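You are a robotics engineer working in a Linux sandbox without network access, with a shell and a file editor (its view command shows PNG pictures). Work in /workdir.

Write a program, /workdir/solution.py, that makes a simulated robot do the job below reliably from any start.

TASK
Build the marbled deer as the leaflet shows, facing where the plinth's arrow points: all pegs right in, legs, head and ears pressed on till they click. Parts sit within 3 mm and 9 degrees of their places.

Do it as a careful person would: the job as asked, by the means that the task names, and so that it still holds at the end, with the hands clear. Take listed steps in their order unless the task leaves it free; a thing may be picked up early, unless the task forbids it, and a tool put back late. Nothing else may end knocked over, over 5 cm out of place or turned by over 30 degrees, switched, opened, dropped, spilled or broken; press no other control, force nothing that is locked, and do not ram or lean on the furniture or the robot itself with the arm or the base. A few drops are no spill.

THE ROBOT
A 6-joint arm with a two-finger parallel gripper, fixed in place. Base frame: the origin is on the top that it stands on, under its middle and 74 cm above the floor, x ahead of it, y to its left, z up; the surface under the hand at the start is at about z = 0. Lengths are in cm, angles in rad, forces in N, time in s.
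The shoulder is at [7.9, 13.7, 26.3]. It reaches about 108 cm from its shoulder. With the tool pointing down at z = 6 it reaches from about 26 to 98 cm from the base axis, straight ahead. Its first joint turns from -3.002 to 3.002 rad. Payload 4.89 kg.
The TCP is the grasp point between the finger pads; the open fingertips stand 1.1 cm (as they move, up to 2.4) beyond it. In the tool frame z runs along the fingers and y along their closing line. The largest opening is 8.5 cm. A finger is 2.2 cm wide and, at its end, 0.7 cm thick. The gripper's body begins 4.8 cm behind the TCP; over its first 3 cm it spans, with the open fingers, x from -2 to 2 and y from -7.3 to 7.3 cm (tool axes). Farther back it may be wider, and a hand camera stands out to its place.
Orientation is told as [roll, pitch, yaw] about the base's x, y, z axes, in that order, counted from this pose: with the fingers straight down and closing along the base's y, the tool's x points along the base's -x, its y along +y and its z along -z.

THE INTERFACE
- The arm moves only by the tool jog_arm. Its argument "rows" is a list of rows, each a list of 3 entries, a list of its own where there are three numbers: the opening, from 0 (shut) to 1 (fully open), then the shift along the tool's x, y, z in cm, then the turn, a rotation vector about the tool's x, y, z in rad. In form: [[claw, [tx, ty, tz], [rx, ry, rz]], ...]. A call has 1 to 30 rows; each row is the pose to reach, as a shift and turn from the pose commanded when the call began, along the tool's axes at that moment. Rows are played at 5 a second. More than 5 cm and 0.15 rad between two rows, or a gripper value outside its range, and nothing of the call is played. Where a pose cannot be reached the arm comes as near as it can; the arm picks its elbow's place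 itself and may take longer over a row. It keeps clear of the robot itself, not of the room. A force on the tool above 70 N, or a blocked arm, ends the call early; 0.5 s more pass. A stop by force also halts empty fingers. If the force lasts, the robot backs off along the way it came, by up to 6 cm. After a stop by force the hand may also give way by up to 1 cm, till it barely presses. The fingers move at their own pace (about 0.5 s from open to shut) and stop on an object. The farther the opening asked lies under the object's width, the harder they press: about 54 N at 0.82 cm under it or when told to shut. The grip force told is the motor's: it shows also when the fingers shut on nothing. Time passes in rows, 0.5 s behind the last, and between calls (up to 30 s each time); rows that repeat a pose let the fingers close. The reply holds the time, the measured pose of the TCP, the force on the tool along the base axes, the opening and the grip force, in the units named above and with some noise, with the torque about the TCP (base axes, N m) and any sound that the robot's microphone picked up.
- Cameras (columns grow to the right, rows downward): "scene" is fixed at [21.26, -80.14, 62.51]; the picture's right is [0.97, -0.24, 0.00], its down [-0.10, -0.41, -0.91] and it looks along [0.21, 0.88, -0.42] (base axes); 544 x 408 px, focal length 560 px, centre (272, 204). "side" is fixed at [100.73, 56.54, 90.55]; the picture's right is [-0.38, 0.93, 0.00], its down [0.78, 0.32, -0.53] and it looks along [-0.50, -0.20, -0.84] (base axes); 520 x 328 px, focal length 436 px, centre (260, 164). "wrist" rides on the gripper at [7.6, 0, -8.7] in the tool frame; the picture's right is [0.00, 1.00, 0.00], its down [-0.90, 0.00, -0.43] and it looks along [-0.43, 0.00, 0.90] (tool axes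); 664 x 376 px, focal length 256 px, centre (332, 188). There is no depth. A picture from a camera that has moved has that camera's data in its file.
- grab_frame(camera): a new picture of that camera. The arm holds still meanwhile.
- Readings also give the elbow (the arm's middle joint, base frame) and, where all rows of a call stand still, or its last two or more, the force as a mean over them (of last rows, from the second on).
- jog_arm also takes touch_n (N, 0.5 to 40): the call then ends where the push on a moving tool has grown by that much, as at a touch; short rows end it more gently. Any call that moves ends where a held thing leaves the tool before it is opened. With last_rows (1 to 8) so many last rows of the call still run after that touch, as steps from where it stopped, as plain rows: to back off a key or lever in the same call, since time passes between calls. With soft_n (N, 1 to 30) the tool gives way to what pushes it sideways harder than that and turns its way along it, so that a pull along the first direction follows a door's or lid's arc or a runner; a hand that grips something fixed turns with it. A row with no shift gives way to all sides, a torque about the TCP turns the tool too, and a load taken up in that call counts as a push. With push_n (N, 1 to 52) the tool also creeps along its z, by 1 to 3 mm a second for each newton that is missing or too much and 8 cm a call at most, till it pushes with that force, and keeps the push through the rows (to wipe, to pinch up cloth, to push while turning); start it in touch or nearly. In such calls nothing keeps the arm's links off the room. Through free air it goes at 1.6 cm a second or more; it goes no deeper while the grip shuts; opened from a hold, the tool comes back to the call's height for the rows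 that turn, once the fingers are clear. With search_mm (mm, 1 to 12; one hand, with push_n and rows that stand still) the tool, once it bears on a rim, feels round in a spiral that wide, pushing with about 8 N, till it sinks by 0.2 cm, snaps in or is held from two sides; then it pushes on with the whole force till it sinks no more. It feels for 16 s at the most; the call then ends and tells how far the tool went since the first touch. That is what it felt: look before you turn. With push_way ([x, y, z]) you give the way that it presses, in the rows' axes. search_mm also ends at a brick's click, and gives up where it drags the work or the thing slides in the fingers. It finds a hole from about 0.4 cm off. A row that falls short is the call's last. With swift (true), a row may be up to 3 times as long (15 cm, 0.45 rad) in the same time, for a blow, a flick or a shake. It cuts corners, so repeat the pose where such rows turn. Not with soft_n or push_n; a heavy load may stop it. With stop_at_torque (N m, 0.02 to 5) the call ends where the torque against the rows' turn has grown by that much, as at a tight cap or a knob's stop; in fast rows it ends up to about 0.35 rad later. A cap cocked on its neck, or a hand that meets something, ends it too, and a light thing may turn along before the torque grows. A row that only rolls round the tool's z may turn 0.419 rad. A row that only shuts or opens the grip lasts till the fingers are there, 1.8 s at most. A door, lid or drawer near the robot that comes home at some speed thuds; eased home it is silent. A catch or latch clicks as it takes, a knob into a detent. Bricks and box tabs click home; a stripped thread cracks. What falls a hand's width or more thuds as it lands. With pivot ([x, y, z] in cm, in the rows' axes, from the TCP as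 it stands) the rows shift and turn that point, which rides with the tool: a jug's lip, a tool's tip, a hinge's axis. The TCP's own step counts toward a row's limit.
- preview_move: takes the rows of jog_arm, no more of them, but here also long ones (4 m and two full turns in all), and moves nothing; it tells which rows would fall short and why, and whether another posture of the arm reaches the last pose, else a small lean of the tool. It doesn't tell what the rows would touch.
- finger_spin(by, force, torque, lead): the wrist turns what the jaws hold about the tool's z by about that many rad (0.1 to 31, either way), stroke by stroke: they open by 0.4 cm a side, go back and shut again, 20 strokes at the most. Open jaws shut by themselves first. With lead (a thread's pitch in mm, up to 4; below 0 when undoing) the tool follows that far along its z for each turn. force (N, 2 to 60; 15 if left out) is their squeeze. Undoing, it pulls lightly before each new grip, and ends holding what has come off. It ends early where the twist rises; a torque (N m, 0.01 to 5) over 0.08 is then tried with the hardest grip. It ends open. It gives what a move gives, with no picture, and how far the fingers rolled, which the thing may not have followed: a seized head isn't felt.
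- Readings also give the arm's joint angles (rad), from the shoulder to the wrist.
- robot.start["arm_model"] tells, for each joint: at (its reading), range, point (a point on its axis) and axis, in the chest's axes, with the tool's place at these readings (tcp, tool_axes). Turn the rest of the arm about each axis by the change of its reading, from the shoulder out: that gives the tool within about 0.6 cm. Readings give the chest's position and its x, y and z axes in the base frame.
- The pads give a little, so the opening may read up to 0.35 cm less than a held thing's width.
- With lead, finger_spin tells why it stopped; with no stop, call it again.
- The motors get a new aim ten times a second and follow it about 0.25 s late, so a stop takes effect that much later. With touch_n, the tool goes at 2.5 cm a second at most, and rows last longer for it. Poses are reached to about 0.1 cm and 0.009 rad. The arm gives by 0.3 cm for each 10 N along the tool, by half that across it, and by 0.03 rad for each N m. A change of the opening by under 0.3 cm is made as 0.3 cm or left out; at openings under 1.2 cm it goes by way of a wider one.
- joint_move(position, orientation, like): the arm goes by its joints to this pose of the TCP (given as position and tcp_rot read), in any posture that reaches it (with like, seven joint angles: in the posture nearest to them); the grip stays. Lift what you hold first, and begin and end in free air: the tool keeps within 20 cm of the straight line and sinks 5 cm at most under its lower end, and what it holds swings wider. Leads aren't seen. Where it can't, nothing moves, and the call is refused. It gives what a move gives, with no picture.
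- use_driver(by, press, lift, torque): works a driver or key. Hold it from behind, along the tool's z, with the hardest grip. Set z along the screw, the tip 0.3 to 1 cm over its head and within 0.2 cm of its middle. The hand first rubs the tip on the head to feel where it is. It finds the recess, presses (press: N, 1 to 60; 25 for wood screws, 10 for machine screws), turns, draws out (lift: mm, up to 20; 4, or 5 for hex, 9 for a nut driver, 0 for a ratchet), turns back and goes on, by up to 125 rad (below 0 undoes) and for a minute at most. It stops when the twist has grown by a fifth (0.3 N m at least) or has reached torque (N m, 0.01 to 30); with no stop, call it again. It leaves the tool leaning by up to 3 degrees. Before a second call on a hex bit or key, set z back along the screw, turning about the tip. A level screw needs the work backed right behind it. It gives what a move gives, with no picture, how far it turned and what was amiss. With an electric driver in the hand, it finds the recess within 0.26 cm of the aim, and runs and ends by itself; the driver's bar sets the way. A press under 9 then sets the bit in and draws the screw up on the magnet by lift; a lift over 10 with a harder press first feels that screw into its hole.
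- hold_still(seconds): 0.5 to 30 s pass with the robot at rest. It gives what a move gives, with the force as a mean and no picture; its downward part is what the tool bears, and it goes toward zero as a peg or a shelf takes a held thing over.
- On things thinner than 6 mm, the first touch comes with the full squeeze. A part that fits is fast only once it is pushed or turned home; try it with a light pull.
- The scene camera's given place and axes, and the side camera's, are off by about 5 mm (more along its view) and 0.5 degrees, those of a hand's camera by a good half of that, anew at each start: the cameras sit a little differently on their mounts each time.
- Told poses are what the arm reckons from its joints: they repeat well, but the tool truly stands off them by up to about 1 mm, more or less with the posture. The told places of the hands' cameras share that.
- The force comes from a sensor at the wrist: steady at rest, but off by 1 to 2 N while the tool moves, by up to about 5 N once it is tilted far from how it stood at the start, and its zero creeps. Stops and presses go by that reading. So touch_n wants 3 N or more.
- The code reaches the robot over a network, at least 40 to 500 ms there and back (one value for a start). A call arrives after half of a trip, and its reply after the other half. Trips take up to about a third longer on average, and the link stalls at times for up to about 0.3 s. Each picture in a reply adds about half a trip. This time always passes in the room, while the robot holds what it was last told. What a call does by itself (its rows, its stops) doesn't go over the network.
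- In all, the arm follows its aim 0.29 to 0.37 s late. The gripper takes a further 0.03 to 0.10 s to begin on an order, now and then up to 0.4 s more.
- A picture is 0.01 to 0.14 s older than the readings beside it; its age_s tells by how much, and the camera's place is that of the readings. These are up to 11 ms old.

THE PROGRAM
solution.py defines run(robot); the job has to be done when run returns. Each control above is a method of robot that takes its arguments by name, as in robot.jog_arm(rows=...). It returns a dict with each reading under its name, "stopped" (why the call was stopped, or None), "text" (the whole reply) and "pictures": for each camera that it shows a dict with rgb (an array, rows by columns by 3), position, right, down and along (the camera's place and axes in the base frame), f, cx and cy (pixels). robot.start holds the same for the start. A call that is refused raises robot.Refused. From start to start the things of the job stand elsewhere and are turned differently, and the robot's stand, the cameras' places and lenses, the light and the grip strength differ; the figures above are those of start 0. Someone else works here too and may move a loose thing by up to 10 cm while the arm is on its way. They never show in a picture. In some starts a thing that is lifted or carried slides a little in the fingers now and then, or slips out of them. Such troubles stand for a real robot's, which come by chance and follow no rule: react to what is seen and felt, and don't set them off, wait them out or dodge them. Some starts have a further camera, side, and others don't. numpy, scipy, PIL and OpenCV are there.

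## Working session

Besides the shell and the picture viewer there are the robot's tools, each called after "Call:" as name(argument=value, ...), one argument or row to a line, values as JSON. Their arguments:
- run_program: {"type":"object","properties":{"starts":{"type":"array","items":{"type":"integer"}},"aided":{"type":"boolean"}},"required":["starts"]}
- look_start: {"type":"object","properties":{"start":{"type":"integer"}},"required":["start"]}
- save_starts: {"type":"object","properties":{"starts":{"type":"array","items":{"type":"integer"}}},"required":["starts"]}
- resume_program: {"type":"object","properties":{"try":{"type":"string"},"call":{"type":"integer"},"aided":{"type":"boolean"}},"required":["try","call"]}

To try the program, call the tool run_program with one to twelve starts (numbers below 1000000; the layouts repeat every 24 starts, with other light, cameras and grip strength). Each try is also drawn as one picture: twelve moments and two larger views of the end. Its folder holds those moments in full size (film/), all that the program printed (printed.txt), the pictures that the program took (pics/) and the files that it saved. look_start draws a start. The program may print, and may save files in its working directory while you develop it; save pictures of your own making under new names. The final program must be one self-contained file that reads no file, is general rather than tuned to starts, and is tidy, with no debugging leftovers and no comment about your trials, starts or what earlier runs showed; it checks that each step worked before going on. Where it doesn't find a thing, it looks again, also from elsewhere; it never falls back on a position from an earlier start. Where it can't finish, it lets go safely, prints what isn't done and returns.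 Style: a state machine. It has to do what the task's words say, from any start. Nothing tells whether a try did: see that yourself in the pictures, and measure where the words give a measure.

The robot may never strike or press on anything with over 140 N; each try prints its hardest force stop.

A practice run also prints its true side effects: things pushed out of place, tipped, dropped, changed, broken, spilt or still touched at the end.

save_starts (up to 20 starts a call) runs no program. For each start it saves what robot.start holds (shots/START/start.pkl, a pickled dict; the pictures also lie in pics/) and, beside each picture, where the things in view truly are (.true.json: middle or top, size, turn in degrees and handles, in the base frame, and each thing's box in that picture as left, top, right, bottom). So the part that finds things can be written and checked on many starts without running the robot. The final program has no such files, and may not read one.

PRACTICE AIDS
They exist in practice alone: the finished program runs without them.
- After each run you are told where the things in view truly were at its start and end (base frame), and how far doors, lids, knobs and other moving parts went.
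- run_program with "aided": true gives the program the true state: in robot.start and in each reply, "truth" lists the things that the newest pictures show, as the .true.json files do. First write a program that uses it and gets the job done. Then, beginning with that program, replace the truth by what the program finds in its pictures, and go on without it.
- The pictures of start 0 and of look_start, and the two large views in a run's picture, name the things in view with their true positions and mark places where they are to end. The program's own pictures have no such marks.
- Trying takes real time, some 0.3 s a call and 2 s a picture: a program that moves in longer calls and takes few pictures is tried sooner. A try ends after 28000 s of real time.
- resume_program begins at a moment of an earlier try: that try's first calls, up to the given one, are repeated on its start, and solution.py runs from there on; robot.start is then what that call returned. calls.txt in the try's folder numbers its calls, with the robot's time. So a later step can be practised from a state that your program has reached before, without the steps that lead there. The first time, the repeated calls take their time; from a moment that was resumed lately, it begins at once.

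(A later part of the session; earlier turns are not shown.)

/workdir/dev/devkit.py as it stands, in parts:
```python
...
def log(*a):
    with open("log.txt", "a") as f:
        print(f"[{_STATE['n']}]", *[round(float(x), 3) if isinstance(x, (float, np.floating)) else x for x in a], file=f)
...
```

View /tmp/sheet.png

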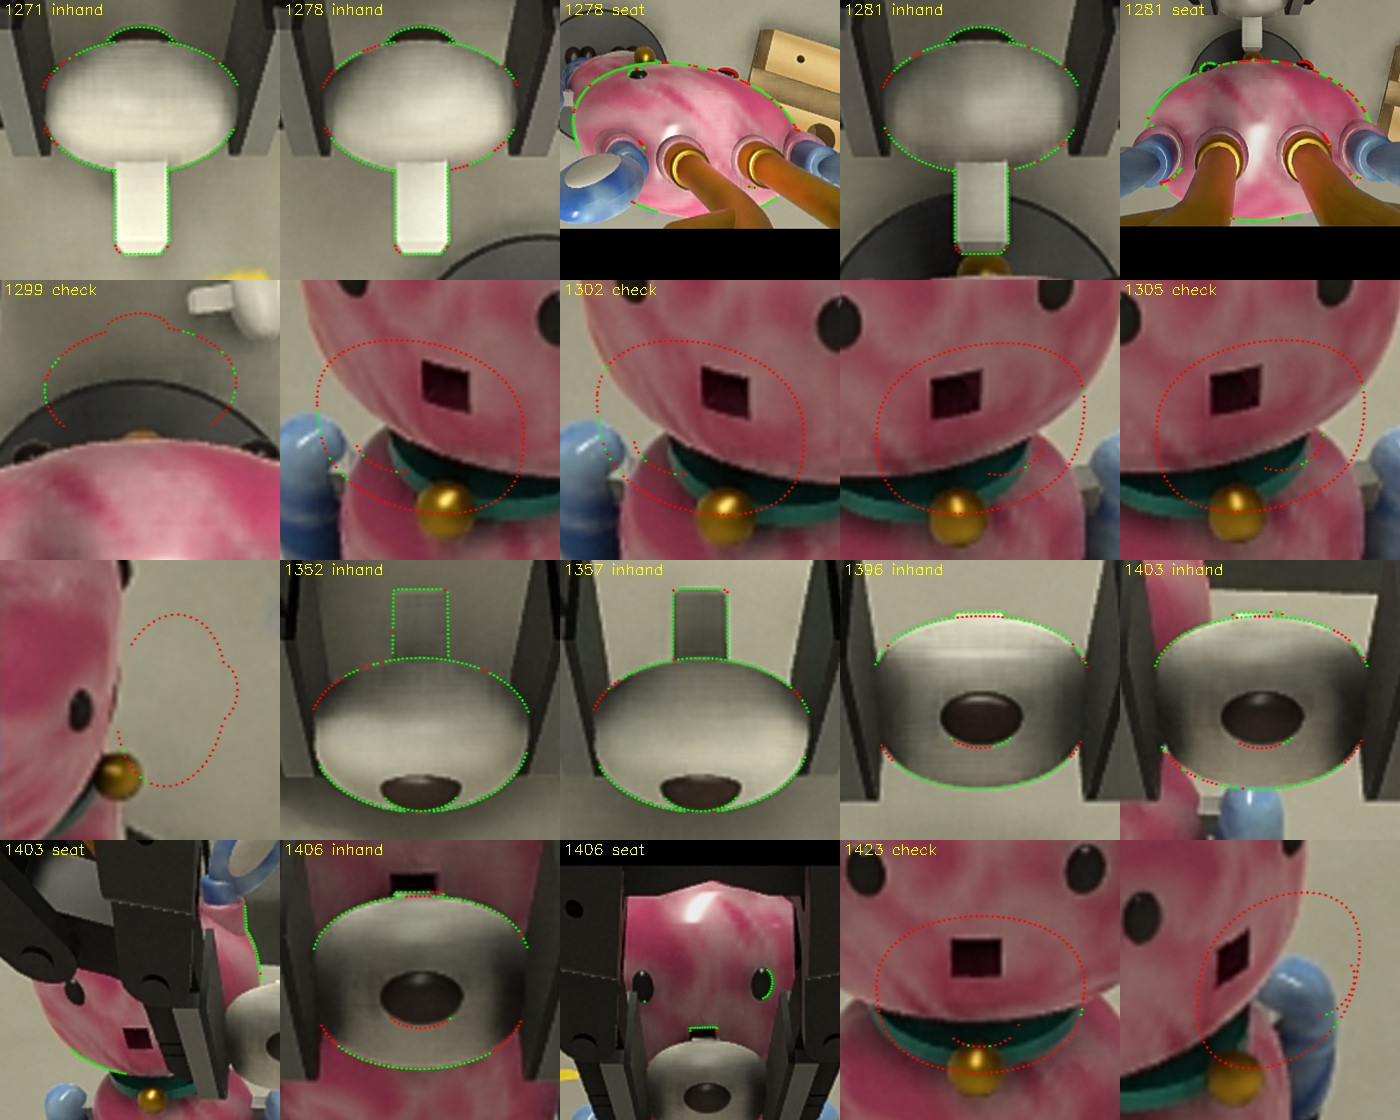

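```bash
cd /workdir; cat > /tmp/lv.py <<'E'
import glob,re
clean=0
for d in sorted(glob.glob('/workdir/runs/02[3-8]_*')):
    try: L=open(d+'/log.txt').read().splitlines()
    except: continue
    step=None; cur=[]; deer=None
    for l in L:
        m=re.match(r'\[(\d+)\] (.*)',l)
        if not m: continue
        n,t=m.groups()
        if t.startswith('====='): step=' '.join(w for w in t.split()[1:] if not w.isdigit()); cur=[]
        if not step or not any(k in step for k in ('arm','tail','muzzle')): continue
        if t.startswith('touch '):
            v=re.findall(r'-?\d+\.?\d*',t); cur.append('%s:%.2f(%.1f,%.1f,%.1f)'%(v[0],*map(float,v[1:5])))
        elif t.startswith('probe'): cur.append('| P'+re.sub(r'\s+',' ',t[5:24]))
        elif 'thud' in t and cur: cur.append('THUD')
        elif (t.startswith('CHECK') or t.startswith('TROUBLE')) and cur:
            if len(cur)==1 and t.startswith('CHECK') and float(re.findall(r'-?\d+\.\d*',t)[0])>.6: clean+=1; 
            else: print(d[-12:],n,step,' '.join(cur),'=>',t[:34])
            cur=[]
print(clean)
E
python3 /tmp/lv.py | cut -c1-420; cat dev/src/f_hand.py
```

```text
/024_start96 665 right arm 3.5:1.29(-0.2,-0.6,0.4) 5:-0.12(3.6,-0.7,1.0) => CHECK right arm 0.936 205.0 [-0.15
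025_start121 345 right arm 3.5:1.33(-0.6,0.5,-0.1) 5:-0.02(0.6,0.5,0.6) => CHECK right arm 0.916 134.0 [-0.07
025_start125 515 tail 3.5:1.51(1.0,0.2,0.0) 5:1.40(0.8,0.3,0.1) 6.5:1.38(0.5,0.6,1.9) 8:0.35(0.3,-3.8,-0.4) => CHECK tail 0.944 103.0 [ 0.045  0.
025_start125 552 tail 3.5:0.38(-0.3,0.3,-0.4) 5:0.36(-0.4,-0.0,-0.5) 6.5:0.32(-0.7,0.5,-0.3) 8:0.31(-0.8,1.1,1.4) => CHECK tail 0.951 109.0 [ 0.08   0.
026_start123 518 tail 3.5:1.32(-3.9,-1.4,-0.4) 5:-0.00(-0.3,1.0,-0.7) => CHECK tail 0.971 96.0 [ 0.051 -0.0
026_start123 878 muzzle 3.5:0.97(0.2,-0.5,-0.6) 5:-0.18(-0.9,-0.9,-0.2) => CHECK muzzle 0.99 150.0 [ 0.034  0
026_start128 322 tail 3.5:1.34(-0.6,-0.1,0.5) 5:-0.02(-1.6,4.2,0.8) => CHECK tail 0.969 95.0 [ 0.006  0.0
026_start132 872 muzzle 3.5:0.68(-0.6,0.1,0.7) 5:0.48(-0.8,-1.3,2.0) 6.5:0.25(-0.6,-1.2,1.5) 8:0.08(-0.3,-8.0,1.6) => CHECK muzzle 0.982 180.0 [-0.192 -
026_start132 908 muzzle 3.5:0.81(0.1,-0.9,1.2) 5:0.64(0.2,-1.8,2.0) 6.5:0.42(0.4,-2.7,3.9) 8:0.34(0.2,-3.3,3.4) => CHECK muzzle 0.928 185.0 [-0.237 -
026_start132 945 muzzle 3.5:0.72(-0.1,-1.7,1.2) 5:0.43(-0.5,-2.2,3.3) 6.5:0.30(0.5,-3.3,1.6) 8:0.25(0.5,-3.3,2.1) => CHECK muzzle 0.963 186.0 [-0.397 -
026_start132 993 muzzle 3.5:0.14(-0.3,0.1,-0.2) 5:0.12(0.2,0.4,-0.1) 6.5:0.08(0.4,0.2,-0.1) => CHECK left arm 0.898 190.0 [-0.044
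027_start132 449 right arm 3.5:1.31(0.4,-0.4,-0.5) 5:1.30(0.4,-0.3,-0.5) 6.5:1.31(0.5,-0.5,-0.4) 8:1.29(0.1,-0.2,-0.4) | P [ 0.01 -0.2 -0.07 3.5:1.28(0.5,-0.1,-0.4) 5:1.27(0.6,-0.1,-0.3) 6.5:1.28(0.8,0.0,-0.2) 8:1.28(0.8,0.1,-0.2) | P [ 0.01 0.12 -0.07 3.5:1.36(0.7,0.5,0.1) 5:1.26(0.8,-0.0,-0.1) 6.5:1.26(0.7,0.0,-0.1) 8:1.26(0.8,0.4,-0.0) | P [ 0.01 0.06 -0.08 3.5:1.26(0.5,0.3,0.1) 5:1.26(0.6,0.2,0.2) 6.5:1.26(1.8,-0
028_start137 920 muzzle 3.5:1.15(0.2,-0.2,0.1) 5:-0.28(0.9,-2.3,2.8) => CHECK muzzle 0.944 147.0 [ 0.005  
028_start138 799 muzzle 3.5:1.37(0.3,-1.3,2.3) 5:1.04(0.2,-2.1,3.2) 6.5:0.90(-0.1,-2.3,2.9) 8:-0.21(0.5,-0.8,0.1) => CHECK muzzle 0.959 167.0 [-0.027  
028_start139 822 muzzle 3.5:1.09(-0.9,-1.2,2.6) 5:0.80(0.3,-1.4,3.8) 6.5:0.59(-0.4,0.3,-1.2) 8:-0.15(0.1,-0.6,-0.0) => CHECK muzzle 0.966 148.0 [-0.102  
028_start140 637 tail 3.5:1.43(0.0,-0.5,0.0) 5:1.40(0.1,0.2,2.1) | P [ 0. 0. 0.16 3.5:1.20(0.6,1.2,0.9) 5:0.79(-0.3,1.4,0.2) 6.5:-0.15(-1.8,5.7,1.6) => CHECK tail 0.971 89.0 [ 0.123 -0.0
028_start141 736 muzzle 3.5:1.04(-0.1,-1.7,2.7) 5:0.75(-0.8,-1.4,3.4) 6.5:0.63(-0.6,0.3,0.8) 8:-0.15(-0.0,-0.2,0.6) => CHECK muzzle 0.964 149.0 [ 0.004 -
028_start142 729 muzzle 3.5:1.30(-0.3,-1.2,2.5) 5:-0.22(0.3,-1.8,2.7) => CHECK muzzle 0.965 146.0 [-0.112  
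028_start143 448 left arm 3.5:1.24(-0.2,-0.2,-0.7) 5:-0.14(3.8,0.1,0.8) => CHECK left arm 0.892 190.0 [-0.057
028_start143 616 right arm 3.5:1.36(0.4,-0.2,1.3) 5:1.19(1.8,-0.4,1.5) 6.5:0.20(2.4,0.2,2.3) 8:-0.09(6.7,-0.1,3.2) THUD => CHECK right arm 0.259 191.0 [-0.06
028_start143 1299 muzzle 3.5:1.10(-0.1,-0.6,2.4) 5:0.53(0.7,-1.5,3.9) 6.5:-0.13(0.1,-1.9,5.2) THUD => CHECK muzzle 0.151 149.0 [-0.002 -
028_start143 1423 muzzle 3.5:1.12(-0.4,-0.4,1.6) 5:0.46(0.0,-1.1,3.8) 6.5:-0.16(0.1,-2.0,5.0) THUD => CHECK muzzle 0.063 166.0 [-0.013  
028_start143 1555 muzzle 3.5:0.94(-0.9,-1.0,2.5) 5:0.27(-0.4,-1.9,4.4) 6.5:-0.14(-0.1,-2.1,4.4) THUD => CHECK muzzle 0.069 165.0 [-0.116  
028_start143 1635 muzzle 3.5:0.86(0.4,-0.4,1.8) 5:-0.17(0.5,-2.1,4.1) THUD => CHECK muzzle 0.054 167.0 [-0.1    
028_start143 1831 muzzle 3.5:1.00(-0.5,-0.6,2.1) 5:0.26(-0.2,-1.2,4.2) 6.5:-0.16(-0.4,-1.6,5.0) THUD => CHECK muzzle 0.067 165.0 [ 0.016  
92
# ---------------------------------------------------------------- driving the robot

class Trouble(Exception):
    """A step did not go as planned."""


class NoWay(Trouble):
    """The hand can't get to a pose; it has not moved."""


def tool_pose(reading):
    return frame(reading["position"], Rotation.from_euler("xyz", reading["tcp_rot"]).as_matrix() @ HAND_DOWN)


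def camera_pose(picture):
    u, _, v = np.linalg.svd(np.c_[picture["right"], picture["down"], picture["along"]])
    return frame(picture["position"], u @ v)


class Hand:
    """The robot's controls, in terms of hand poses in the base frame."""

    def __init__(self, robot):
        self.robot, self.reading = robot, robot.start
        self.pose = self.aim = tool_pose(robot.start)
        self.camera = Camera(inverse(self.pose) @ camera_pose(robot.start["pictures"]["wrist"]))
        self.fixed_cameras = [name for name in robot.start["pictures"] if name != "wrist"]
        self.opening = FULL_WIDTH
        self.clicks = 0

    @property
    def width(self):
        return float(np.clip(self.reading["width"], 0, FULL_WIDTH))

    @property
    def holds(self):
        return self.width > self.opening + 0.3

    def note(self, reading):
        self.reading, self.pose = reading, tool_pose(reading)
        heard = reading["text"].partition("heard:")[2]
        self.clicks += "snap" in heard or "click" in heard

    def play(self, poses, rest=0, **options):
        """Goes through the poses and rests at the last; returns why it stopped early, or None."""
        poses = list(poses) + [poses[-1]] * rest
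        while poses:
            rows, last = [], np.zeros(6)
            while poses and len(rows) < 30 and np.linalg.norm(last[3:]) < 1.5:
                goal = twist(self.aim, poses[0])
                n = int(np.ceil(max(np.linalg.norm(goal[:3] - last[:3]) / 4.8, np.linalg.norm(goal[3:] - last[3:]) / 0.145, 1e-6)))
                last = last + (goal - last) / n
                rows.append([self.opening / FULL_WIDTH, last[:3].tolist(), last[3:].tolist()])
                poses = poses[n == 1:]
            self.note(self.robot.jog_arm(rows=rows, **options))
            stopped = self.reading["stopped"] or ("out of reach" if "out of reach" in self.reading["text"] else None)
            if stopped and "on the row's line" in stopped:
                way = self.aim[:3, :3] @ unit(last[:3])
                self.aim = shifted(self.aim, way * ((self.pose - self.aim)[:3, 3] @ way))
            elif stopped or "push_n" in options:
                self.aim = self.pose
            else:
                self.aim = self.aim @ frame(last[:3], last[3:])
            if stopped and "left the tool" in stopped:
                raise Trouble("the part slipped out of the fingers")
            if stopped:
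                return stopped
        return None

    def reaches(self, poses):
        """Whether the robot says that it can go through the poses, as far as they lie within less than a full turn."""
        rows = [np.zeros(6)]
        for pose in poses:
            row = twist(self.aim, pose)
            other = row[3:] * (1 - 2 * np.pi / max(np.linalg.norm(row[3:]), 1e-9))
            row[3:] = min(row[3:].copy(), other, key=lambda vector: np.linalg.norm(vector - rows[-1][3:]))
            if np.linalg.norm(row[3:]) > 5:
                break
            rows.append(row)
        some = [rows[i] for i in np.linspace(len(rows) - 1, 0, min(len(rows), 30)).astype(int)[::-1]]
        try:
            return "fall short" not in self.robot.preview_move(rows=[[1, row[:3].tolist(), row[3:].tolist()] for row in some])["text"]
        except self.robot.Refused:
            return True

    def go(self, poses, **options):
        """A move through free air."""
        stopped = self.play(poses, **options)
        if stopped:
            raise Trouble(f"a move was cut short: {stopped}")
        if apart(self.aim, self.pose)[0] > 0.3:
            self.aim = self.pose

    def move(self, T, pace=2.0):
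        self.go(straight(self.aim, T, pace))

    def settle(self, T, pace=1.0):
        """Goes to T and takes out what the arm falls short of it."""
        self.move(T, pace)
        distance, angle = apart(self.pose, T)
        if distance > 0.08 or angle > 0.012:
            self.go([T @ inverse(self.pose) @ self.aim])

    def feel(self, shift, force, pace):
        """Moves straight by the shift until it meets that force; returns whether it did."""
        return self.play(straight(self.aim, shifted(self.aim, shift), pace), touch_n=force) is not None

    def touch_down(self, width):
        """Lowers the open fingers to the table, and lifts them by as much as they swing forward in closing to that width."""
        self.feel(-Z * (tip_height(self.pose, self.width) + 0.2), 3, 0.06)
        log("touched down", tip_height(self.pose, self.width))
        swing = tip_height(self.pose, self.width) - tip_height(self.pose, width)
        self.move(shifted(self.aim, Z * (self.pose[2, 3] - self.aim[2, 3] + swing + 0.03)))

    def push(self, way, force, rows, **options):
        """Presses along a way with that force."""
        self.play([self.aim], rest=rows, push_n=force, push_way=(way @ self.aim[:3, :3]).tolist(), **options)

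    def rest(self):
        """The force on the tool as it stands still."""
        self.play([self.aim], rest=2)
        return np.array(self.reading.get("mean force", self.reading["force"]))

    def set_opening(self, width, gently=False):
        width = float(np.clip(width, 0, FULL_WIDTH))
        if gently:
            steps = np.linspace(self.opening, width, int(abs(width - self.opening) / 0.35) + 2)[1:]
            self.note(self.robot.jog_arm(rows=[[w / FULL_WIDTH, [0, 0, 0], [0, 0, 0]] for w in steps[-28:]]))
        self.opening = width
        self.play([self.aim], rest=1)

    def look(self):
        picture = self.robot.grab_frame(camera="wrist")["pictures"]["wrist"]
        self.pose = camera_pose(picture) @ inverse(self.camera.told)
        view = View(picture, self.pose, self.camera, [solid.moved(self.pose) for solid in finger_screens(self.width)])
        view.bare = view.moved(inverse(self.pose))
        return view

    def look_from(self, name):
        picture = self.robot.grab_frame(camera=name)["pictures"][name]
        return View(picture, camera_pose(picture), Camera(np.eye(4)), arm_screens(self.pose))
```

```bash
cd /workdir; cat > /tmp/lv2.py <<'E'
import glob,re,collections
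import numpy as np
D=collections.defaultdict(list)
for d in sorted(glob.glob('/workdir/runs/02[3-8]_*')):
    try: L=open(d+'/log.txt').read().splitlines()
    except: continue
    step=None; first=True; g=''
    for l in L:
        m=re.match(r'\[(\d+)\] (.*)',l)
        if not m: continue
        n,t=m.groups()
        if t.startswith('====='): step=' '.join(w for w in t.split()[1:] if not w.isdigit()); first=True
        if not step or not any(k in step for k in ('arm','tail','muzzle')): continue
        if t.startswith('grasp'): g=re.sub(r'\s+',' ',t)[6:]
        if t.startswith('in hand'): ih=re.findall(r'-?\d+\.?\d*',t)
        if t.startswith('deer'): de=re.findall(r'-?\d+\.?\d*',t)
        if t.startswith('touch ') and first:
            first=False
            v=list(map(float,re.findall(r'-?\d+\.?\d*',t))); D[step.split()[-1]].append((d[-12:],v[1:5],g,ih[3:9],de[2:5]))
for k,v in D.items():
    A=np.array([x[1] for x in v]); print(k,len(v),'mean',A.mean(0).round(2),'median',np.median(A,0).round(2),'sd',A.std(0).round(2))
for x in D['muzzle']: print(x[0],np.round(x[1],2),x[2][:70],' '.join(x[3]),'|',' '.join(x[4]))
E
python3 /tmp/lv2.py | cut -c1-220
```

```text
arm 56 mean [ 0.1   0.58 -0.06  0.03] median [-0.01  0.47 -0.06 -0.03] sd [0.38 0.73 0.45 0.55]
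tail 28 mean [ 0.14 -0.02  0.39 -0.02] median [-0.06  0.04  0.28 -0.1 ] sd [0.52 0.82 0.71 0.38]
muzzle 22 mean [ 0.23 -0.06 -0.76  0.95] median [-0.18 -0.08 -0.95  0.94] sd [0.63 0.46 0.56 1.08]
025_start120 [-0.16 -0.3  -1.12  1.09] 2.1 width 3.639 line [-1. -0. -0.] along [ 0. 0.6 -0.8] lean 0.7 -0.03 -0. -0.02 0. 0. -0. | -0.01 -0.06 -0.03
025_start121 [-0.2   0.1   0.07 -0.85] 0.9 width 3.639 line [-1. -0. -0.] along [ 0. 0.3 -0.9] lean 0.351 -0.01 0.02 -0. -0.01 -0. -0.01 | 0.012 -0.058 0.061
025_start125 [-0.23 -1.12  0.04 -0.  ] 0.9 width 3.639 line [-1. -0. -0.] along [ 0. 0.3 -0.9] lean 0.35 -0. 0.01 -0. -0.01 -0. 0. | 0.033 -0.013 0.01
025_start126 [-0.24 -0.13 -0.97  0.93] 1.0 width 3.639 line [1. 0. 0.] along [ 0. 0.2 -1. ] lean 0.176 0.03 0.01 0.03 0. -0. 0.01 | 0.048 -0.012 -0.03
026_start123 [ 0.97  0.23 -0.5  -0.58] 0.9 width 3.639 line [1. 0. 0.] along [ 0. 0.3 -0.9] lean 0.348 -0.01 0.03 -0. 0.01 -0.01 0.01 | 0.053 -0.049 -0.035
026_start124 [-0.28  0.01 -0.26 -0.02] 0.9 width 3.639 line [1. 0. 0.] along [ 0. 0.3 -0.9] lean 0.351 0.03 -0. 0.03 0. -0. 0. | 0.033 -0.024 -0.033
026_start128 [-0.23 -0.04 -0.94  0.95] 1.0 width 3.639 line [1. 0. 0.] along [ 0. 0.2 -1. ] lean 0.175 0.02 0. 0.02 0. -0.01 -0. | 0.011 -0.032 -0.031
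026_start131 [-0.27  0.39 -0.43  0.3 ] 0.9 width 3.639 line [1. 0. 0.] along [ 0. 0.3 -0.9] lean 0.347 0.03 0. 0.03 -0. -0.01 -0. | 0.047 -0.047 -0.035
026_start132 [ 0.1  -0.2  -1.38  1.65] 1.1 width 3.639 line [1. 0. 0.] along [ 0. 0.2 -1. ] lean 0.177 0. -0.01 0. -0.01 0. 0. | -0.026 0.018 -0.03
027_start122 [-0.26  0.19 -0.99  0.63] 1.0 width 3.639 line [-1. -0. -0.] along [ 0. 0.3 -0.9] lean 0.349 0.04 0.01 0.03 0. 0. -0. | 0.021 -0.048 0.02
027_start127 [-0.24  0.18 -0.62  0.43] 1.9 width 3.639 line [1. 0. 0.] along [ 0. 0.2 -1. ] lean 0.177 0.04 -0.01 0.03 0. -0.01 -0. | 0.06 0.002 -0.052
027_start130 [-0.19 -0.65 -1.34  1.43] 1.0 width 3.639 line [-1. -0. -0.] along [ 0. 0.3 -0.9] lean 0.348 0. 0.02 -0. -0. -0. -0.01 | 0.006 -0.005 0.004
027_start132 [-0.16  0.43 -0.42  0.18] 1.3 width 3.639 line [1. 0. 0.] along [ 0. 0.2 -1. ] lean 0.177 0. -0.03 0.01 -0.01 -0. -0.01 | 0.017 -0.091 -0.011
028_start134 [-0.21  1.07 -1.13  1.32] 1.3 width 3.639 line [1. 0. 0.] along [ 0. 0.2 -1. ] lean 0.174 -0.01 0. 0. 0. -0.01 0. | 0.038 -0.023 -0.03
028_start135 [-0.2  -0.56 -1.09  1.78] 1.0 width 3.639 line [1. 0. 0.] along [ 0. 0.3 -0.9] lean 0.349 0.01 -0.01 0.01 0. -0.01 0.01 | 0.035 -0.021 -0.009
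028_start137 [ 1.14  0.2  -0.17  0.08] 1.3 width 3.639 line [1. 0. 0.] along [ 0. 0.2 -1. ] lean 0.176 0.01 -0.01 0.01 0. -0. 0.01 | 0.015 -0.03 -0.015
028_start138 [ 1.37  0.34 -1.29  2.26] 1.0 width 3.639 line [-1. -0. -0.] along [ 0. 0.3 -0.9] lean 0.348 -0.02 0. -0.02 0. 0. -0. | 0.016 -0.03 -0.018
028_start139 [ 1.09 -0.86 -1.18  2.56] 1.0 width 3.639 line [1. 0. 0.] along [ 0. 0.3 -0.9] lean 0.35 0. -0. 0.01 -0. -0.01 0.01 | 0.04 -0.034 -0.005
028_start140 [-0.17 -0.16  0.54 -0.78] 1.0 width 3.639 line [1. 0. 0.] along [ 0. 0.3 -0.9] lean 0.35 -0.01 -0.01 -0.01 -0.01 -0. -0.01 | -0.029 -0.038 -0.004
028_start141 [ 1.04 -0.13 -1.72  2.66] 1.0 width 3.639 line [1. 0. 0.] along [ 0. 0.3 -0.9] lean 0.351 0.04 -0.02 0.03 -0. -0. -0. | 0.037 -0.012 -0.016
028_start142 [ 1.3  -0.3  -1.25  2.49] 1.4 width 3.639 line [1. 0. 0.] along [ 0. 0.2 -1. ] lean 0.174 -0. -0.01 0.01 0. -0.01 0. | 0.027 0.016 -0.005
028_start143 [ 1.1  -0.13 -0.56  2.42] 1.0 width 3.639 line [1. 0. 0.] along [ 0. 0.3 -0.9] lean 0.353 -0.03 -0.02 -0.01 -0. -0.01 -0. | -0.168 0.091 0.
```

```bash
cd /workdir; r() { awk -v a=$2 -v b=$3 '{n=substr($1,2,length($1)-2)+0} n>=a && n<=b' runs/$1/${4:-log.txt} | cut -c1-${5:-170}; }; r 028_start134 519 600; r 028_start134 527 540 calls.log 220; cat > /tmp/eg.py <<'E'
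import glob,re
for d in sorted(glob.glob('/workdir/runs/02[5-8]_*')):
    L=open(d+'/log.txt').read().splitlines()
    step=''; cur=None
    def flush(end):
        global cur
        if cur: print(d[-12:].replace('_start',' '),step[0],cur,'=>',end)
        cur=None
    for l in L:
        m=re.match(r'\[(\d+)\] (.*)',l)
        if not m: continue
        n,t=m.groups()
        if t.startswith('====='): flush('ok'); step=t[6:]
        if 'ear' not in step.split(): continue
        if t.startswith('grasp'): flush('ok'); cur=n+' '+re.sub(r'\s+',' ',t)[6:].replace('width','w').replace('line','').replace('along','').replace('lean','')
        elif cur and t.startswith('gripped'): cur+=' g'+t[8:]
        elif cur and t.startswith('touched'): cur+=' td'
        elif cur and t.startswith('SLID'): cur+=' SLID'
        elif cur and t.startswith('touch ') and 'ins' not in cur: cur+=' ins'
        elif cur and t.startswith('TROUBLE'): flush('XXXX '+t[8:40])
E
python3 /tmp/eg.py > /tmp/eg.txt; wc -l /tmp/eg.txt; grep XXXX /tmp/eg.txt | cut -c1-150
```

```text
[519] CHECK head 0.825 706.0 [ 0.066 -0.046 -0.016  0.002 -0.002  0.003] deer 0.97
[519] ===== left ear  1340
[525] inspect left ear 0.921 [-0.23  0.97  0.1   0.58] [('right ear', 0.58, 0.1)]
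[525]    next to block 0.947 353.0 [ 0.    0.01 -0.01 -0.    0.   -0.  ]
[525] stopover 6.252 7.223 [-0.23  0.97  0.1   0.72]
[528] grasp 6.3 width 2.099 line [ 0.7  0.1 -0.7] along [ 0.1 -1.  -0.1] lean 0.144
[529] before grip 0.95 106.0 [0.037 0.005 0.035]
[533] touched down -0.07
[536] gripped -0.099
[537]    ! stopped in row 3: the force on the tool passed its limit at 70 N (the readings a ['stops so far: 1, the hardest at 70 N']
[537] TROUBLE pick a move was cut short: stopped in row 3: the force on the tool passed its limit at 70 N (the readings are from after the stop); the commanded pose is no
[538]    !  ['stops so far: 1, the hardest at 70 N']
[539]    !  ['stops so far: 1, the hardest at 70 N']
[540]    !  ['stops so far: 1, the hardest at 70 N']
[542]    !  ['stops so far: 1, the hardest at 70 N']
[544]    !  ['stops so far: 1, the hardest at 70 N']
[547]    !  ['stops so far: 1, the hardest at 70 N']
[550]    !  ['stops so far: 1, the hardest at 70 N']
[553]    !  ['stops so far: 1, the hardest at 70 N']
[554] spot blue [89.  1.  1.] [('left ear', 0.8, 0.1), ('right ear', 0.73, 0.1)]
[556]    !  ['stops so far: 1, the hardest at 70 N']
[557]    !  ['stops so far: 1, the hardest at 70 N']
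[558] spot white [83. 19.  3.] [('muzzle', 0.23, 0.3), ('muzzle', 0.21, 0.2)]
[560]    !  ['stops so far: 1, the hardest at 70 N']
[563]    !  ['stops so far: 1, the hardest at 70 N']
[564]    !  ['stops so far: 1, the hardest at 70 N']
[565] inspect left ear 0.84 [-0.25 -0.96  0.12  0.61] [('right ear', 0.79, 0.1)]
[567]    !  ['stops so far: 1, the hardest at 70 N']
[568]    !  ['stops so far: 1, the hardest at 70 N']
[569] inspect left ear 0.838 [-0.24 -0.96  0.13  0.61] [('right ear', 0.78, 0.1)]
[569] stopover 7.473 8.584 [-0.24 -0.96  0.13  0.69]
[571]    !  ['stops so far: 1, the hardest at 70 N']
[571] grasp 7.5 width 2.058 line [-0.7  0.2  0.6] along [-0.2  0.8 -0.5] lean 0.593
[572] before grip 0.975 154.0 [ 0.065 -0.009  0.033]
[573]    !  ['stops so far: 1, the hardest at 70 N']
[574]    !  ['stops so far: 1, the hardest at 70 N']
[575]    !  ['stops so far: 1, the hardest at 70 N']
[576]    ! stopped in row 9: the force on the tool changed by as much as was asked; the com ['stops so far: 1, the hardest at 70 N']
[576] touched down -0.071
[577]    !  ['stops so far: 1, the hardest at 70 N']
[578]    !  ['stops so far: 1, the hardest at 70 N']
[579]    !  ['stops so far: 1, the hardest at 70 N']
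[579] gripped -0.058
[580]    !  ['stops so far: 1, the hardest at 70 N']
[581] in hand 0.852 0.868 0.014 [ 0.03  0.01  0.03 -0.02  0.    0.  ] [ 0.01  0.02  0.05 -0.03  0.01 -0.  ]
[583]    !  ['stops so far: 1, the hardest at 70 N']
[584]    !  ['stops so far: 1, the hardest at 70 N']
[585]    !  ['stops so far: 1, the hardest at 70 N']
[587]    !  ['stops so far: 1, the hardest at 70 N']
[588] in hand 0.88 0.885 -0.001 [ 0.02  0.02  0.02 -0.03  0.   -0.01] [ 0.    0.02  0.06 -0.03  0.01 -0.01]
[588] deer 0.857 874.0 [ 0.064 -0.051 -0.061 -0.002 -0.002 -0.001]
[589]    !  ['stops so far: 1, the hardest at 70 N']
[590]    !  ['stops so far: 1, the hardest at 70 N']
[591]    !  ['stops so far: 1, the hardest at 70 N']
[592] in hand 0.884 0.895 0.007 [ 0.02  0.02  0.02 -0.03  0.01 -0.01] [ 0.01  0.02  0.05 -0.03  0.01 -0.01]
[592] deer 0.846 1465.0 [ 0.08  -0.078 -0.062 -0.004 -0.002 -0.002]
[593]    !  ['stops so far: 1, the hardest at 70 N']
[594]    !  ['stops so far: 1, the hardest at 70 N']
[595]    !  ['stops so far: 1, the hardest at 70 N']
[596]    ! stopped in row 20: the force on the tool changed by as much as was asked; the co ['stops so far: 1, the hardest at 70 N']
[597]    !  ['stops so far: 1, the hardest at 70 N']
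[597] touch 4 0.246 [0.039 0.283 1.278]
[598]    !  ['stops so far: 1, the hardest at 70 N']
[598] push 20 0.137
[599]    !  ['heard: snap', 'stops so far: 1, the hardest at 70 N']
[599] push 30 -0.343
[600]    !  ['stops so far: 1, the hardest at 70 N']
[527] t=1108.7 jog_arm 20  p=[88.71, -0.63, 6.43] F=[0.0, 0.0, 1.1] M=[0.01, -0.05, -0.01] w=3.28 g=0.1  
[528] t=1110.5 jog_arm 5  p=[88.85, -0.86, 6.57] F=[-0.2, 0.2, 1.2] M=[-0.02, -0.05, -0.01] w=3.28 g=0.1  
[530] t=1111.8 jog_arm 1  p=[88.85, -0.86, 6.57] F=[-0.1, 0.2, 0.9] M=[-0.01, -0.03, -0.01] w=3.28 g=0.2  
[531] t=1112.8 jog_arm 1  p=[88.81, -0.71, 6.59] F=[0.0, -0.1, 0.9] M=[0.04, -0.03, -0.01] w=3.28 g=0.1  
[532] t=1116.6 jog_arm 15 {'touch_n': 6} p=[88.31, -0.71, 2.99] F=[0.1, 0.1, 1.3] M=[0.0, -0.02, 0.02] w=3.28 g=0.0  
[533] t=1119.2 jog_arm 9 {'touch_n': 3} p=[88.31, -0.74, 2.61] F=[-1.0, 0.3, 3.8] M=[-0.01, -0.08, 0.0] w=3.24 g=0.1  
[534] t=1120.2 jog_arm 1  p=[88.33, -0.72, 2.7] F=[0.1, 0.2, 0.8] M=[-0.01, -0.02, 0.0] w=3.28 g=0.1  
[535] t=1122.7 jog_arm 7  p=[88.34, -0.72, 2.72] F=[0.05, -0.07, 1.21] M=[0.04, -0.08, 0.0] w=2.0 g=32.6  
[536] t=1123.9 jog_arm 2  p=[88.34, -0.72, 2.72] F=[0.24, -0.16, 1.54] M=[0.01, -0.04, 0.0] w=2.0 g=32.8  
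[537] t=1125.0 jog_arm 6  p=[88.42, -0.68, 2.92] F=[-0.1, -0.2, 0.6] M=[0.05, -0.03, -0.02] w=1.16 g=0.8 stopped in row 3: the force on the tool passed its limit at  ['stops so far: 1, the hardest at 70 N']
[538] t=1127.0 jog_arm 6  p=[88.4, -0.71, 2.93] F=[-0.24, -0.29, 0.77] M=[0.08, -0.06, -0.02] w=2.88 g=0.0  ['stops so far: 1, the hardest at 70 N']
[539] t=1128.2 jog_arm 2  p=[88.4, -0.71, 2.93] F=[-0.26, -0.26, 0.82] M=[0.07, -0.04, -0.02] w=2.88 g=0.1  ['stops so far: 1, the hardest at 70 N']
[540] t=1130.4 jog_arm 7  p=[88.94, -0.85, 6.94] F=[-0.2, 0.2, 0.6] M=[-0.02, -0.04, -0.03] w=2.88 g=0.1  ['stops so far: 1, the hardest at 70 N']
101 /tmp/eg.txt
025 125 r 760 3.0 w 2.114  [0.7 0. 0.7]  [-0. -1. 0.]  0.217 td g-0.484 => XXXX pick the fingers did not close o
026 129 l 542 5.8 w 2.058  [-0.7 -0.2 0.6]  [ 0.3 -1. -0. ]  0.101 td g-0.108 => XXXX aim the part slipped out of the 
027 122 l 572 5.7 w 2.058  [-0.7 -0.2 0.6]  [-0.2 -0.8 -0.5]  0.593 td g-0.858 => XXXX pick the fingers did not close o
027 127 r 556 1.5 w 2.099  [ 0.7 -0.1 0.7]  [-0.1 -1. -0.1]  0.096 td g-0.899 => XXXX pick the fingers did not close o
027 127 r 628 7.4 w 2.099  [ 0.7 -0.1 0.7]  [ 0.3 -0.9 -0.4]  0.6 td g-0.169 => XXXX aim the part slipped out of the 
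027 130 l 98 5.3 w 5.181  [-0.5 -0. -0.8]  [ 0.2 -1. -0.1]  0.002 g-0.031 SLID => XXXX set_down the part slipped out of
027 130 r 777 5.3 w 2.058  [ 0.7 -0.2 0.6]  [-0.2 -1. -0.2]  0.074 td g-0.058 => XXXX aim the part slipped out of the 
028 134 l 528 6.3 w 2.099  [ 0.7 0.1 -0.7]  [ 0.1 -1. -0.1]  0.144 td g-0.099 => XXXX pick a move was cut short: stopp
028 135 l 552 5.8 w 2.058  [-0.7 -0.2 0.6]  [-0.2 -0.8 -0.5]  0.589 td g-0.938 => XXXX pick the fingers did not close o
028 136 l 504 5.6 w 2.099  [-0.7 -0.1 0.7]  [-0.3 -0.9 -0.4]  0.597 td g-0.099 => XXXX insert the part slipped out of t
028 137 l 489 6.0 w 2.058  [-0.7 -0.2 0.6]  [ 0.1 -1. -0.3]  0.248 td g-0.068 => XXXX aim the part slipped out of the 
028 137 l 648 8.3 w 2.058  [-0.7 0.2 0.6]  [-0.2 0.8 -0.5]  0.583 td g-0.068 => XXXX aim the part slipped out of the 
028 139 l 502 5.3 w 5.168  [-0.5 -0. -0.9]  [-0. -1. 0.]  0.235 td g-0.008 => XXXX pick the part slipped out of the
028 140 r 813 0.2 w 1.222  [0. 1. 0.]  [-0.2 0. -1. ]  0.125 g-0.052 SLID ins => XXXX check the right ear is not in it
028 140 r 940 6.1 w 2.058  [-0.7 0.2 -0.6]  [-0.1 -1. -0.3]  0.242 td g-0.098 => XXXX aim the part slipped out of the 
028 143 r 1030 4.7 w 2.099  [ 0.7 -0.1 0.7]  [-0.1 -1. -0.1]  0.102 td g-0.139 => XXXX aim the part slipped out of the 
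028 143 r 1070 5.7 w 5.168  [ 0.5 -0. -0.9]  [0.3 0.9 0.2]  0.146 td g-0.968 => XXXX pick the fingers did not close o
```

```bash
cd /workdir; cat dev/src/g_grasps.py
```

```text
# ---------------------------------------------------------------- grasps

# hand: the hand's pose in the part's axes; width: the part's width between the pads; centre: the point between them;
# flush: whether the pads lie on flat faces
Grasp = namedtuple("Grasp", "hand width centre flush cost")
PICK_PLAY, RELEASE_PLAY, SHOVE_WIDTH = 1.2, 0.8, 0.8
MOST_LEAN = 1.05
SPARE = 4.0


def pinches(kind):
    """The ways to pinch a part: a point in the pinched solid (None for the whole part), the closing line, and a cost."""
    def fan(point, axis, angles, cost):
        return [(point, turn(axis * np.radians(a)) @ (Y if axis is X else X), cost) for a in angles]

    if kind == "leg":
        return [((0, 0, 2.7), Y, 0), ((0, 0, 2.4), X, 0.5), (None, Z, SPARE)] + fan((0, 0, 2.7), Z, (30, 60, 120, 150), 2)
    if kind == "body":
        return [((0, 0, 8.3), X, 0), ((0, 0, 8.3), Y, 1.5), ((0, 0, 3.2), Y, 2.5)] + fan((0, 0, 3.2), X, (-25, 25), SPARE)
    if kind == "head":
        return [((0, 0, 3.4), Y, 0), (None, Z, SPARE)] + fan((0, 0, 3.2), X, (20, 45, 60, 75, 105, 120, 135, 160), SPARE)
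    if kind == "arm":
        return ([((0, 0, 3.6), Y, 0), ((0, 0, 2.8), Y, 1), (None, Z, SPARE)] + fan((0, 0, 2.8), Z, (70, 110), 2)
                + fan((0, 0, 2.1), Z, (0, 20, 40, 140, 160), SPARE) + fan((-2.0, 0, 3.97), X, (0, 90), SPARE))
    if kind in ("muzzle", "tail"):
        middle, on_peg = ((0, 0, 1.2), (0, 2.0, 1.17)) if kind == "muzzle" else ((0, 0, 0.9), (0, -2.1, 0.97))
        return [(middle, X, 0), (middle, Z, 1), (None, Y, SPARE)] + fan(middle, Y, (25, 50, 130, 155), SPARE) + fan(on_peg, Y, (0, 90), SPARE)
    if kind == "collar":
        return [((0, 0, 0.43), X, 0), (None, Y, SPARE)] + fan((0, 0, 0.43), Z, (25, 50, 130, 155), 0.5) + [((x, 1.2, 0.43), Z, SPARE) for x in (-1.3, 1.3)]
    if kind == "antler":
        return ([((0.55, 0, 4.5), Y, 0), ((1.0, 0, 5.15), turn(Y * 0.43) @ X, 2)] + fan((0, 0, 1.9), Z, (0, 90), 1) + fan((0, 0, 1.9), Z, (25, 155), 2)
                + fan(None, Y, (0, 105), SPARE) + fan((0, 0, -0.6), Z, (0, 90), SPARE))
    side = 1 if kind == "left ear" else -1
    middle, leaf = carry(leaf_frame(side), (0, 0, 0.1)), leaf_frame(side)[:3, :3]
    return ([(middle, Y, 0), (None, unit([side * 0.57, 0, 1]), SPARE)] + fan((0, 0, -0.6), Z, (0, 90), SPARE)
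            + [(middle, leaf @ turn(Z * roll) @ X, 0.3 + abs(roll)) for roll in (0, -0.12, 0.12, -0.23, 0.23)]
            + [(middle, leaf @ turn(Z * roll) @ X, SPARE) for roll in (-1.34, 1.34)])


@lru_cache(None)
def grasps(kind):
    """Every grasp of a part in which only the pads touch it, and do so well within their faces."""
    shape, found = HULLS[kind], []
    for centre, line, cost in pinches(kind):
        points = shape.points if centre is None else min(shape.solids, key=lambda solid: solid.gap(np.array(centre))).points
        ends = [points[side * points @ line > (side * points @ line).max() - 0.003] for side in (-1, 1)]
        contacts = np.array([end.mean(0) if centre is None else np.clip(centre, end.min(0), end.max(0)) for end in ends])
        width, centre = np.ptp(points @ line), contacts.mean(0)
        flush = all(len(end) == 4 and np.median(np.ptp(end, axis=0)) > 0.6 for end in ends)
        cost += 20 * max(0.99 - unit(contacts[1] - contacts[0]) @ line, 0)
        first = Z if abs(line[2]) < 0.5 else Y
        first = unit(first - line * (first @ line))
        hands, costs = [], []
        for angle, sign in itertools.product(np.radians(np.arange(0, 360, 10)), (1, -1)):
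            z = turn(line * angle) @ first
            x = np.cross(sign * line, z)
            for depth, aside in itertools.product((0.2, 0.32, 0.44, 0.56, 0.8, 1.2), (0, -0.4, 0.4, -0.65, 0.65, -0.85, 0.85)):
                tip = centre + z * depth + x * aside
                margins = np.array([((tip - contacts) @ z).min(), 1.1 - np.abs((tip - contacts) @ x).max()])
                if margins.min() > 0.12:
                    hands.append(frame(tip - z * tip_reach(width), np.c_[x, sign * line, z]))
                    costs.append(cost + [6, 3] @ ramp(margins, 0.4, 0.0) ** 2 + 0.8 * (1.2 - depth) ** 2 + 1.8 * aside ** 2)
        if hands:
            pad, rest = (ball_gaps(placed_balls(np.array(hands), balls), balls[:, 3], shape.solids, -np.inf, 0.2) for balls in finger_balls(round(width + 0.1, 1)))
            found += [Grasp(hands[i], width, centre, flush, costs[i]) for i in np.flatnonzero((pad > -0.06) & (rest > 0.1))]
    return found


def groove_grasps(part, block):
    """The grasps from end to end of a part that lies in the block's groove, into which the fingers only just fit."""
    to_part = inverse(part.pose) @ block.pose
    points = carry(inverse(to_part), HULLS[part.kind].points)
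    width, centre = np.ptp(points[:, 0]), points[[points[:, 0].argmin(), points[:, 0].argmax()]].mean(0)
    if width > FULL_WIDTH - 0.5 or (np.abs(centre) > (14, 1.1, 2)).any():
        return []
    hands = [frame((centre[0], 0.065, 0.52 + tip_reach(width)), turn(Z * yaw) @ HAND_DOWN) for yaw in (np.pi / 2, -np.pi / 2)]
    return [Grasp(to_part @ hand, width, carry(to_part, centre), False, SPARE) for hand in hands]


def least_clearance(poses, moves, balls, solids, needed):
    """The least clearance of each pose over the moves; a pose is dropped once it has less than needed."""
    gap = np.full(len(poses), np.inf)
    for move in moves:
        some = np.flatnonzero(gap >= needed)
        if len(some):
            gap[some] = np.minimum(gap[some], clearance(move(poses[some]), balls, solids, -0.5))
    return gap


def backed_off(distance):
    return lambda poses: poses @ frame(-Z * distance)


def offset_by(shift):
    return lambda poses: frame(shift) @ poses


def grasp_costs(options, part_pose, solids, play, moves, most_lean):
    """What it costs to hold a part at that pose with each grasp, having opened by play; inf where it can't be."""
    hands = part_pose @ np.array([g.hand for g in options])
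    widths = np.round([g.width for g in options], 1)
    gap = np.full(len(options), -1.0)
    for width in set(widths):
        some = np.flatnonzero((widths == width) & (lean(hands) < most_lean) & (tip_height(hands, width) > -0.02))
        opened = min(width + play, FULL_WIDTH)
        shut = least_clearance(hands[some], [backed_off(0)] + moves, hand_balls(width), solids, 0.08)
        gap[some] = shut
        some = some[shut >= 0.08]
        gap[some] = np.minimum(gap[some], least_clearance(hands[some], map(backed_off, (0, 1.2, 2.5, 4)), hand_balls(opened), solids, 0.08))
    q = np.nan_to_num(joints(hands))
    strain = 2 * ramp(q[:, 2], 0.6, 0.2) + ramp(np.abs(q[:, 4] - np.pi / 2), 0.9, 1.25) + ramp(np.abs(q[:, 5]), 2.8, 3.0)
    return np.where(gap >= 0.08, 1.2 * lean(hands) ** 2 + 1.5 * ramp(gap, 0.5, 0.0) ** 2 + strain, np.inf)


def pick_costs(options, pose, solids):
    return grasp_costs(options, pose, solids, PICK_PLAY, [offset_by(Z * 1.5), offset_by(Z * 3)], MOST_LEAN)


def seat_costs(options, pose, step, solids, coming_in=True):
    moves = [offset_by(-pose[:3, :3] @ step.way * (step.depth + more)) for more in (0, 2)]
    return grasp_costs(options, pose, solids, RELEASE_PLAY if coming_in else PICK_PLAY, moves * coming_in, 1.65)


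def ranked(options, costs, most=None):
    """The grasps that can be, cheapest first, with their costs; of like grasps only the best."""
    best = {}
    for i in np.argsort(costs)[:np.isfinite(costs).sum()]:
        best.setdefault(options[i].hand[:3, :3].round(2).tobytes(), options[i]._replace(cost=costs[i]))
    return list(best.values())[:most]


def likeness_of(one, other):
    """2 for much the same grasp, 1 for another one along the same line, else 0."""
    axes = (one.hand[:3, :3] * other.hand[:3, :3]).sum(0)
    return (abs(axes[1]) > 0.95) * (1 + (axes[2] > 0.97))


def own_costs(options):
    return np.array([grasp.cost for grasp in options])


def overhang(options, kind, downs):
    """For each grasp and each way down in the part's axes: the hand's lean, and how far it reaches below the part."""
    hands, widths = np.array([g.hand for g in options]), np.array([g.width for g in options])
    lowest = np.zeros((len(options), len(downs)))
    for width in set(widths):
        shut, opened = hand_balls(width), hand_balls(min(width + PICK_PLAY, FULL_WIDTH))
        balls = np.r_[shut[shut[:, 3] < 0.1], opened[opened[:, 3] > 0.4] + [0, 0, 0, 0.1]]
        lowest[widths == width] = [(carry(hand, balls[:, :3]) @ downs.T + balls[:, 3:]).max(0) for hand in hands[widths == width]]
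    return np.arccos(np.clip(hands[:, :3, 2] @ downs.T, -1, 1)), lowest - (HULLS[kind].points @ downs.T).max(0)


def releases(options, kind):
    """For each grasp and each rest: what it costs to let the part go so that it comes to that rest, and the way down in which to."""
    rests, ends = settling(kind)
    leans, below = overhang(options, kind, DOWNS)
    safety = np.where(ends[:, None] != ends, BETWEEN, np.pi).min(1)
    costs = 1.2 * leans ** 2 + 2.5 * BETWEEN[np.arange(len(ends)), np.take(rests, ends)] + 6 * ramp(safety, 0.4, 0.1) + 4 * np.maximum(below, 0)
    costs[(leans > MOST_LEAN - 0.01) | (below > 0.8)] = np.inf
    costs = np.stack([np.where(ends == rest, costs, np.inf) for rest in range(len(rests))], 1)
    return costs.min(2), costs.argmin(2)


def onward_costs(options, kind, to_seat):
    """For each rest: the cost of getting the part from there to its seat, and the grasps that do it in one go."""
    leans, below = overhang(options, kind, DOWNS[settling(kind)[0]])
    picks = np.where((leans < MOST_LEAN) & (below < 0.02), own_costs(options)[:, None] + 1.2 * leans ** 2, np.inf).T
    costs, hops = (picks + to_seat).min(1), np.full((len(picks), len(picks)), np.inf)
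    for rest, pick in enumerate(picks):
        firsts = ranked(options, pick, 150)
        if firsts:
            hops[rest] = 3 + (own_costs(firsts)[:, None] + releases(firsts, kind)[0]).min(0)
    for _ in range(3):
        costs = np.minimum(costs, (hops + costs).min(1))
    return costs, [ranked(options, np.where(np.isfinite(pick), pick + to_seat, np.inf), 25) for pick in picks]


def stopover(part, options, to_pick, to_seat, spots, solids):
    """Where to set a part down for a new grasp: the cost, that pose, and the grasps that take it there."""
    kind, best = part.kind, (np.inf, None, [])
    firsts = ranked(options, own_costs(options) + to_pick, 200)
    if not firsts:
        return best
    onward, seconds = onward_costs(options, kind, to_seat)
    costs, downs = releases(firsts, kind)
    totals = own_costs(firsts)[:, None] + costs + onward
    for rest in np.argsort(totals.min(0))[:3]:
        for first in np.argsort(totals[:, rest])[:12:4]:
            if totals[first, rest] >= best[0]:
                continue
            down, now = DOWNS[downs[first, rest]], -part.pose[2, :3]
            down = now if down @ now > 0.95 and underside(kind, part.pose) < 0.25 else down
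            release = on_table(kind, levelled(down), max(overhang([firsts[first]], kind, down[None])[1].max(), 0))
            rested = on_table(kind, levelled(release[:3, :3] @ DOWNS[settling(kind)[0][rest]]) @ release[:3, :3])
            for spot, yaw in itertools.product(spots, np.radians(np.arange(0, 360, 45))):
                place = frame(spot, Z * yaw)
                there = own_costs(firsts) + pick_costs(firsts, place @ release, solids)
                total = totals[first, rest] + there[first] - firsts[first].cost
                if total < best[0]:
                    total += min(pick_costs(seconds[rest], place @ rested, solids).min(), 4) if seconds[rest] else 0
                    best = min(best, (total, place @ release, ranked(firsts, there)), key=lambda plan: plan[0])
    return best


def pokes(place, way):
    """Poses of the shut hand in which the edge of its fingertips that leads along a level way is at a place, best first."""
    hands, across = [], np.cross(Z, way)
    for yaw, tilt, roll in itertools.product((0, -0.4, 0.4, -0.8, 0.8), (0.6, 0.9, 0.35, 1.2), np.arange(4) * np.pi / 2):
        R = turn(Z * yaw) @ turn(-across * tilt) @ np.c_[way, -across, -Z] @ turn(Z * roll)
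        hands.append(frame(place - R @ (np.sign((way @ R).round(3)) * (1.1, 0.7, tip_reach(0))), R))
    return np.array(hands)


def roominess(place, width, solids):
    """The share of a choice of ways in which the hand, opened to that width, can come at a place."""
    turns = [turn(Z * yaw) @ turn(0.5 * tilt) @ HAND_DOWN for yaw in np.arange(8) * np.pi / 4 for tilt in (0 * X, X, -X, Y, -Y)]
    hands = np.array([frame(place - R[:, 2] * tip_reach(width), R) for R in turns])
    return np.mean(clearance(hands, hand_balls(width), solids, -5) > 0.2)


def shoves(part, solids, later, home):
    """Ways to push a part to where it has more room among the later solids, best first: the hand's pose behind it, and the shift."""
    points = carry(part.pose, np.concatenate([solid.points[::1 + len(solid.points) // 60] for solid in part.shape.solids]))
    level, bulk = max(underside(part.kind, part.pose), 0), part.solids[0].middle
    near = [solid for solid in solids + STAND if solid.gap(bulk) < 30 and solid.points[:, 2].max() > level + 0.5]

    def room(where):
        return min([solid.gap(where).min() for solid in near], default=np.inf)

    plans, least = [], min(room(points), 0.1) - 0.12
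    for way in turn(np.radians(np.arange(0, 360, 10))[:, None] * Z) @ X:
        free = list(itertools.takewhile(lambda length: room(points + way * length) > least, range(1, 14)))
        for length in free[2::2]:
            end = bulk + way * length
            worth = 0.5 * min(room(points + way * length), 3) + 5 * roominess(end * [1, 1, 0] + Z, min(1.6 * part.shape.radius, 8), later)
            plans.append((0.08 * length + 0.02 * np.linalg.norm(end - home) - worth, way, length))
    for _, way, length in sorted(plans, key=lambda plan: plan[0]):
        across, hands, costs = np.cross(Z, way), [], []
        behind = bulk + way * (((points - bulk) @ way).min() - 2.1)
        for x, pitch, roll in itertools.product((way, -way, across, -across), np.linspace(-0.6, 0.6, 5), np.linspace(-0.6, 0.6, 7)):
            R = turn(way * roll) @ turn(across * pitch) @ np.c_[x, np.cross(x, Z), -Z]
            T = frame(behind - R[:, 2] * tip_reach(SHOVE_WIDTH), R)
            for aside in np.linspace(-1, 1, 5):
                hands.append(shifted(T, across * aside + Z * (level + 0.15 - tip_height(T, SHOVE_WIDTH))))
                costs.append(abs(pitch) + 2 * abs(roll) + abs(aside) + 0.5 * abs(x @ across))
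        hands, shift, balls = np.array(hands), way * (length + 1.0), hand_balls(SHOVE_WIDTH)
        gaps = least_clearance(hands, map(backed_off, (0, 2, 4)), balls, solids + part.solids, 0.1)
        gaps = np.minimum(gaps, least_clearance(hands, [offset_by(shift * share) for share in np.linspace(1, 0, 2 * length + 2)], balls, solids, 0.1))
        if gaps.max() >= 0.1:
            yield hands[np.argmin(np.where(gaps >= 0.1, costs + 2 * ramp(gaps, 0.6, 0.1), np.inf))], shift
```

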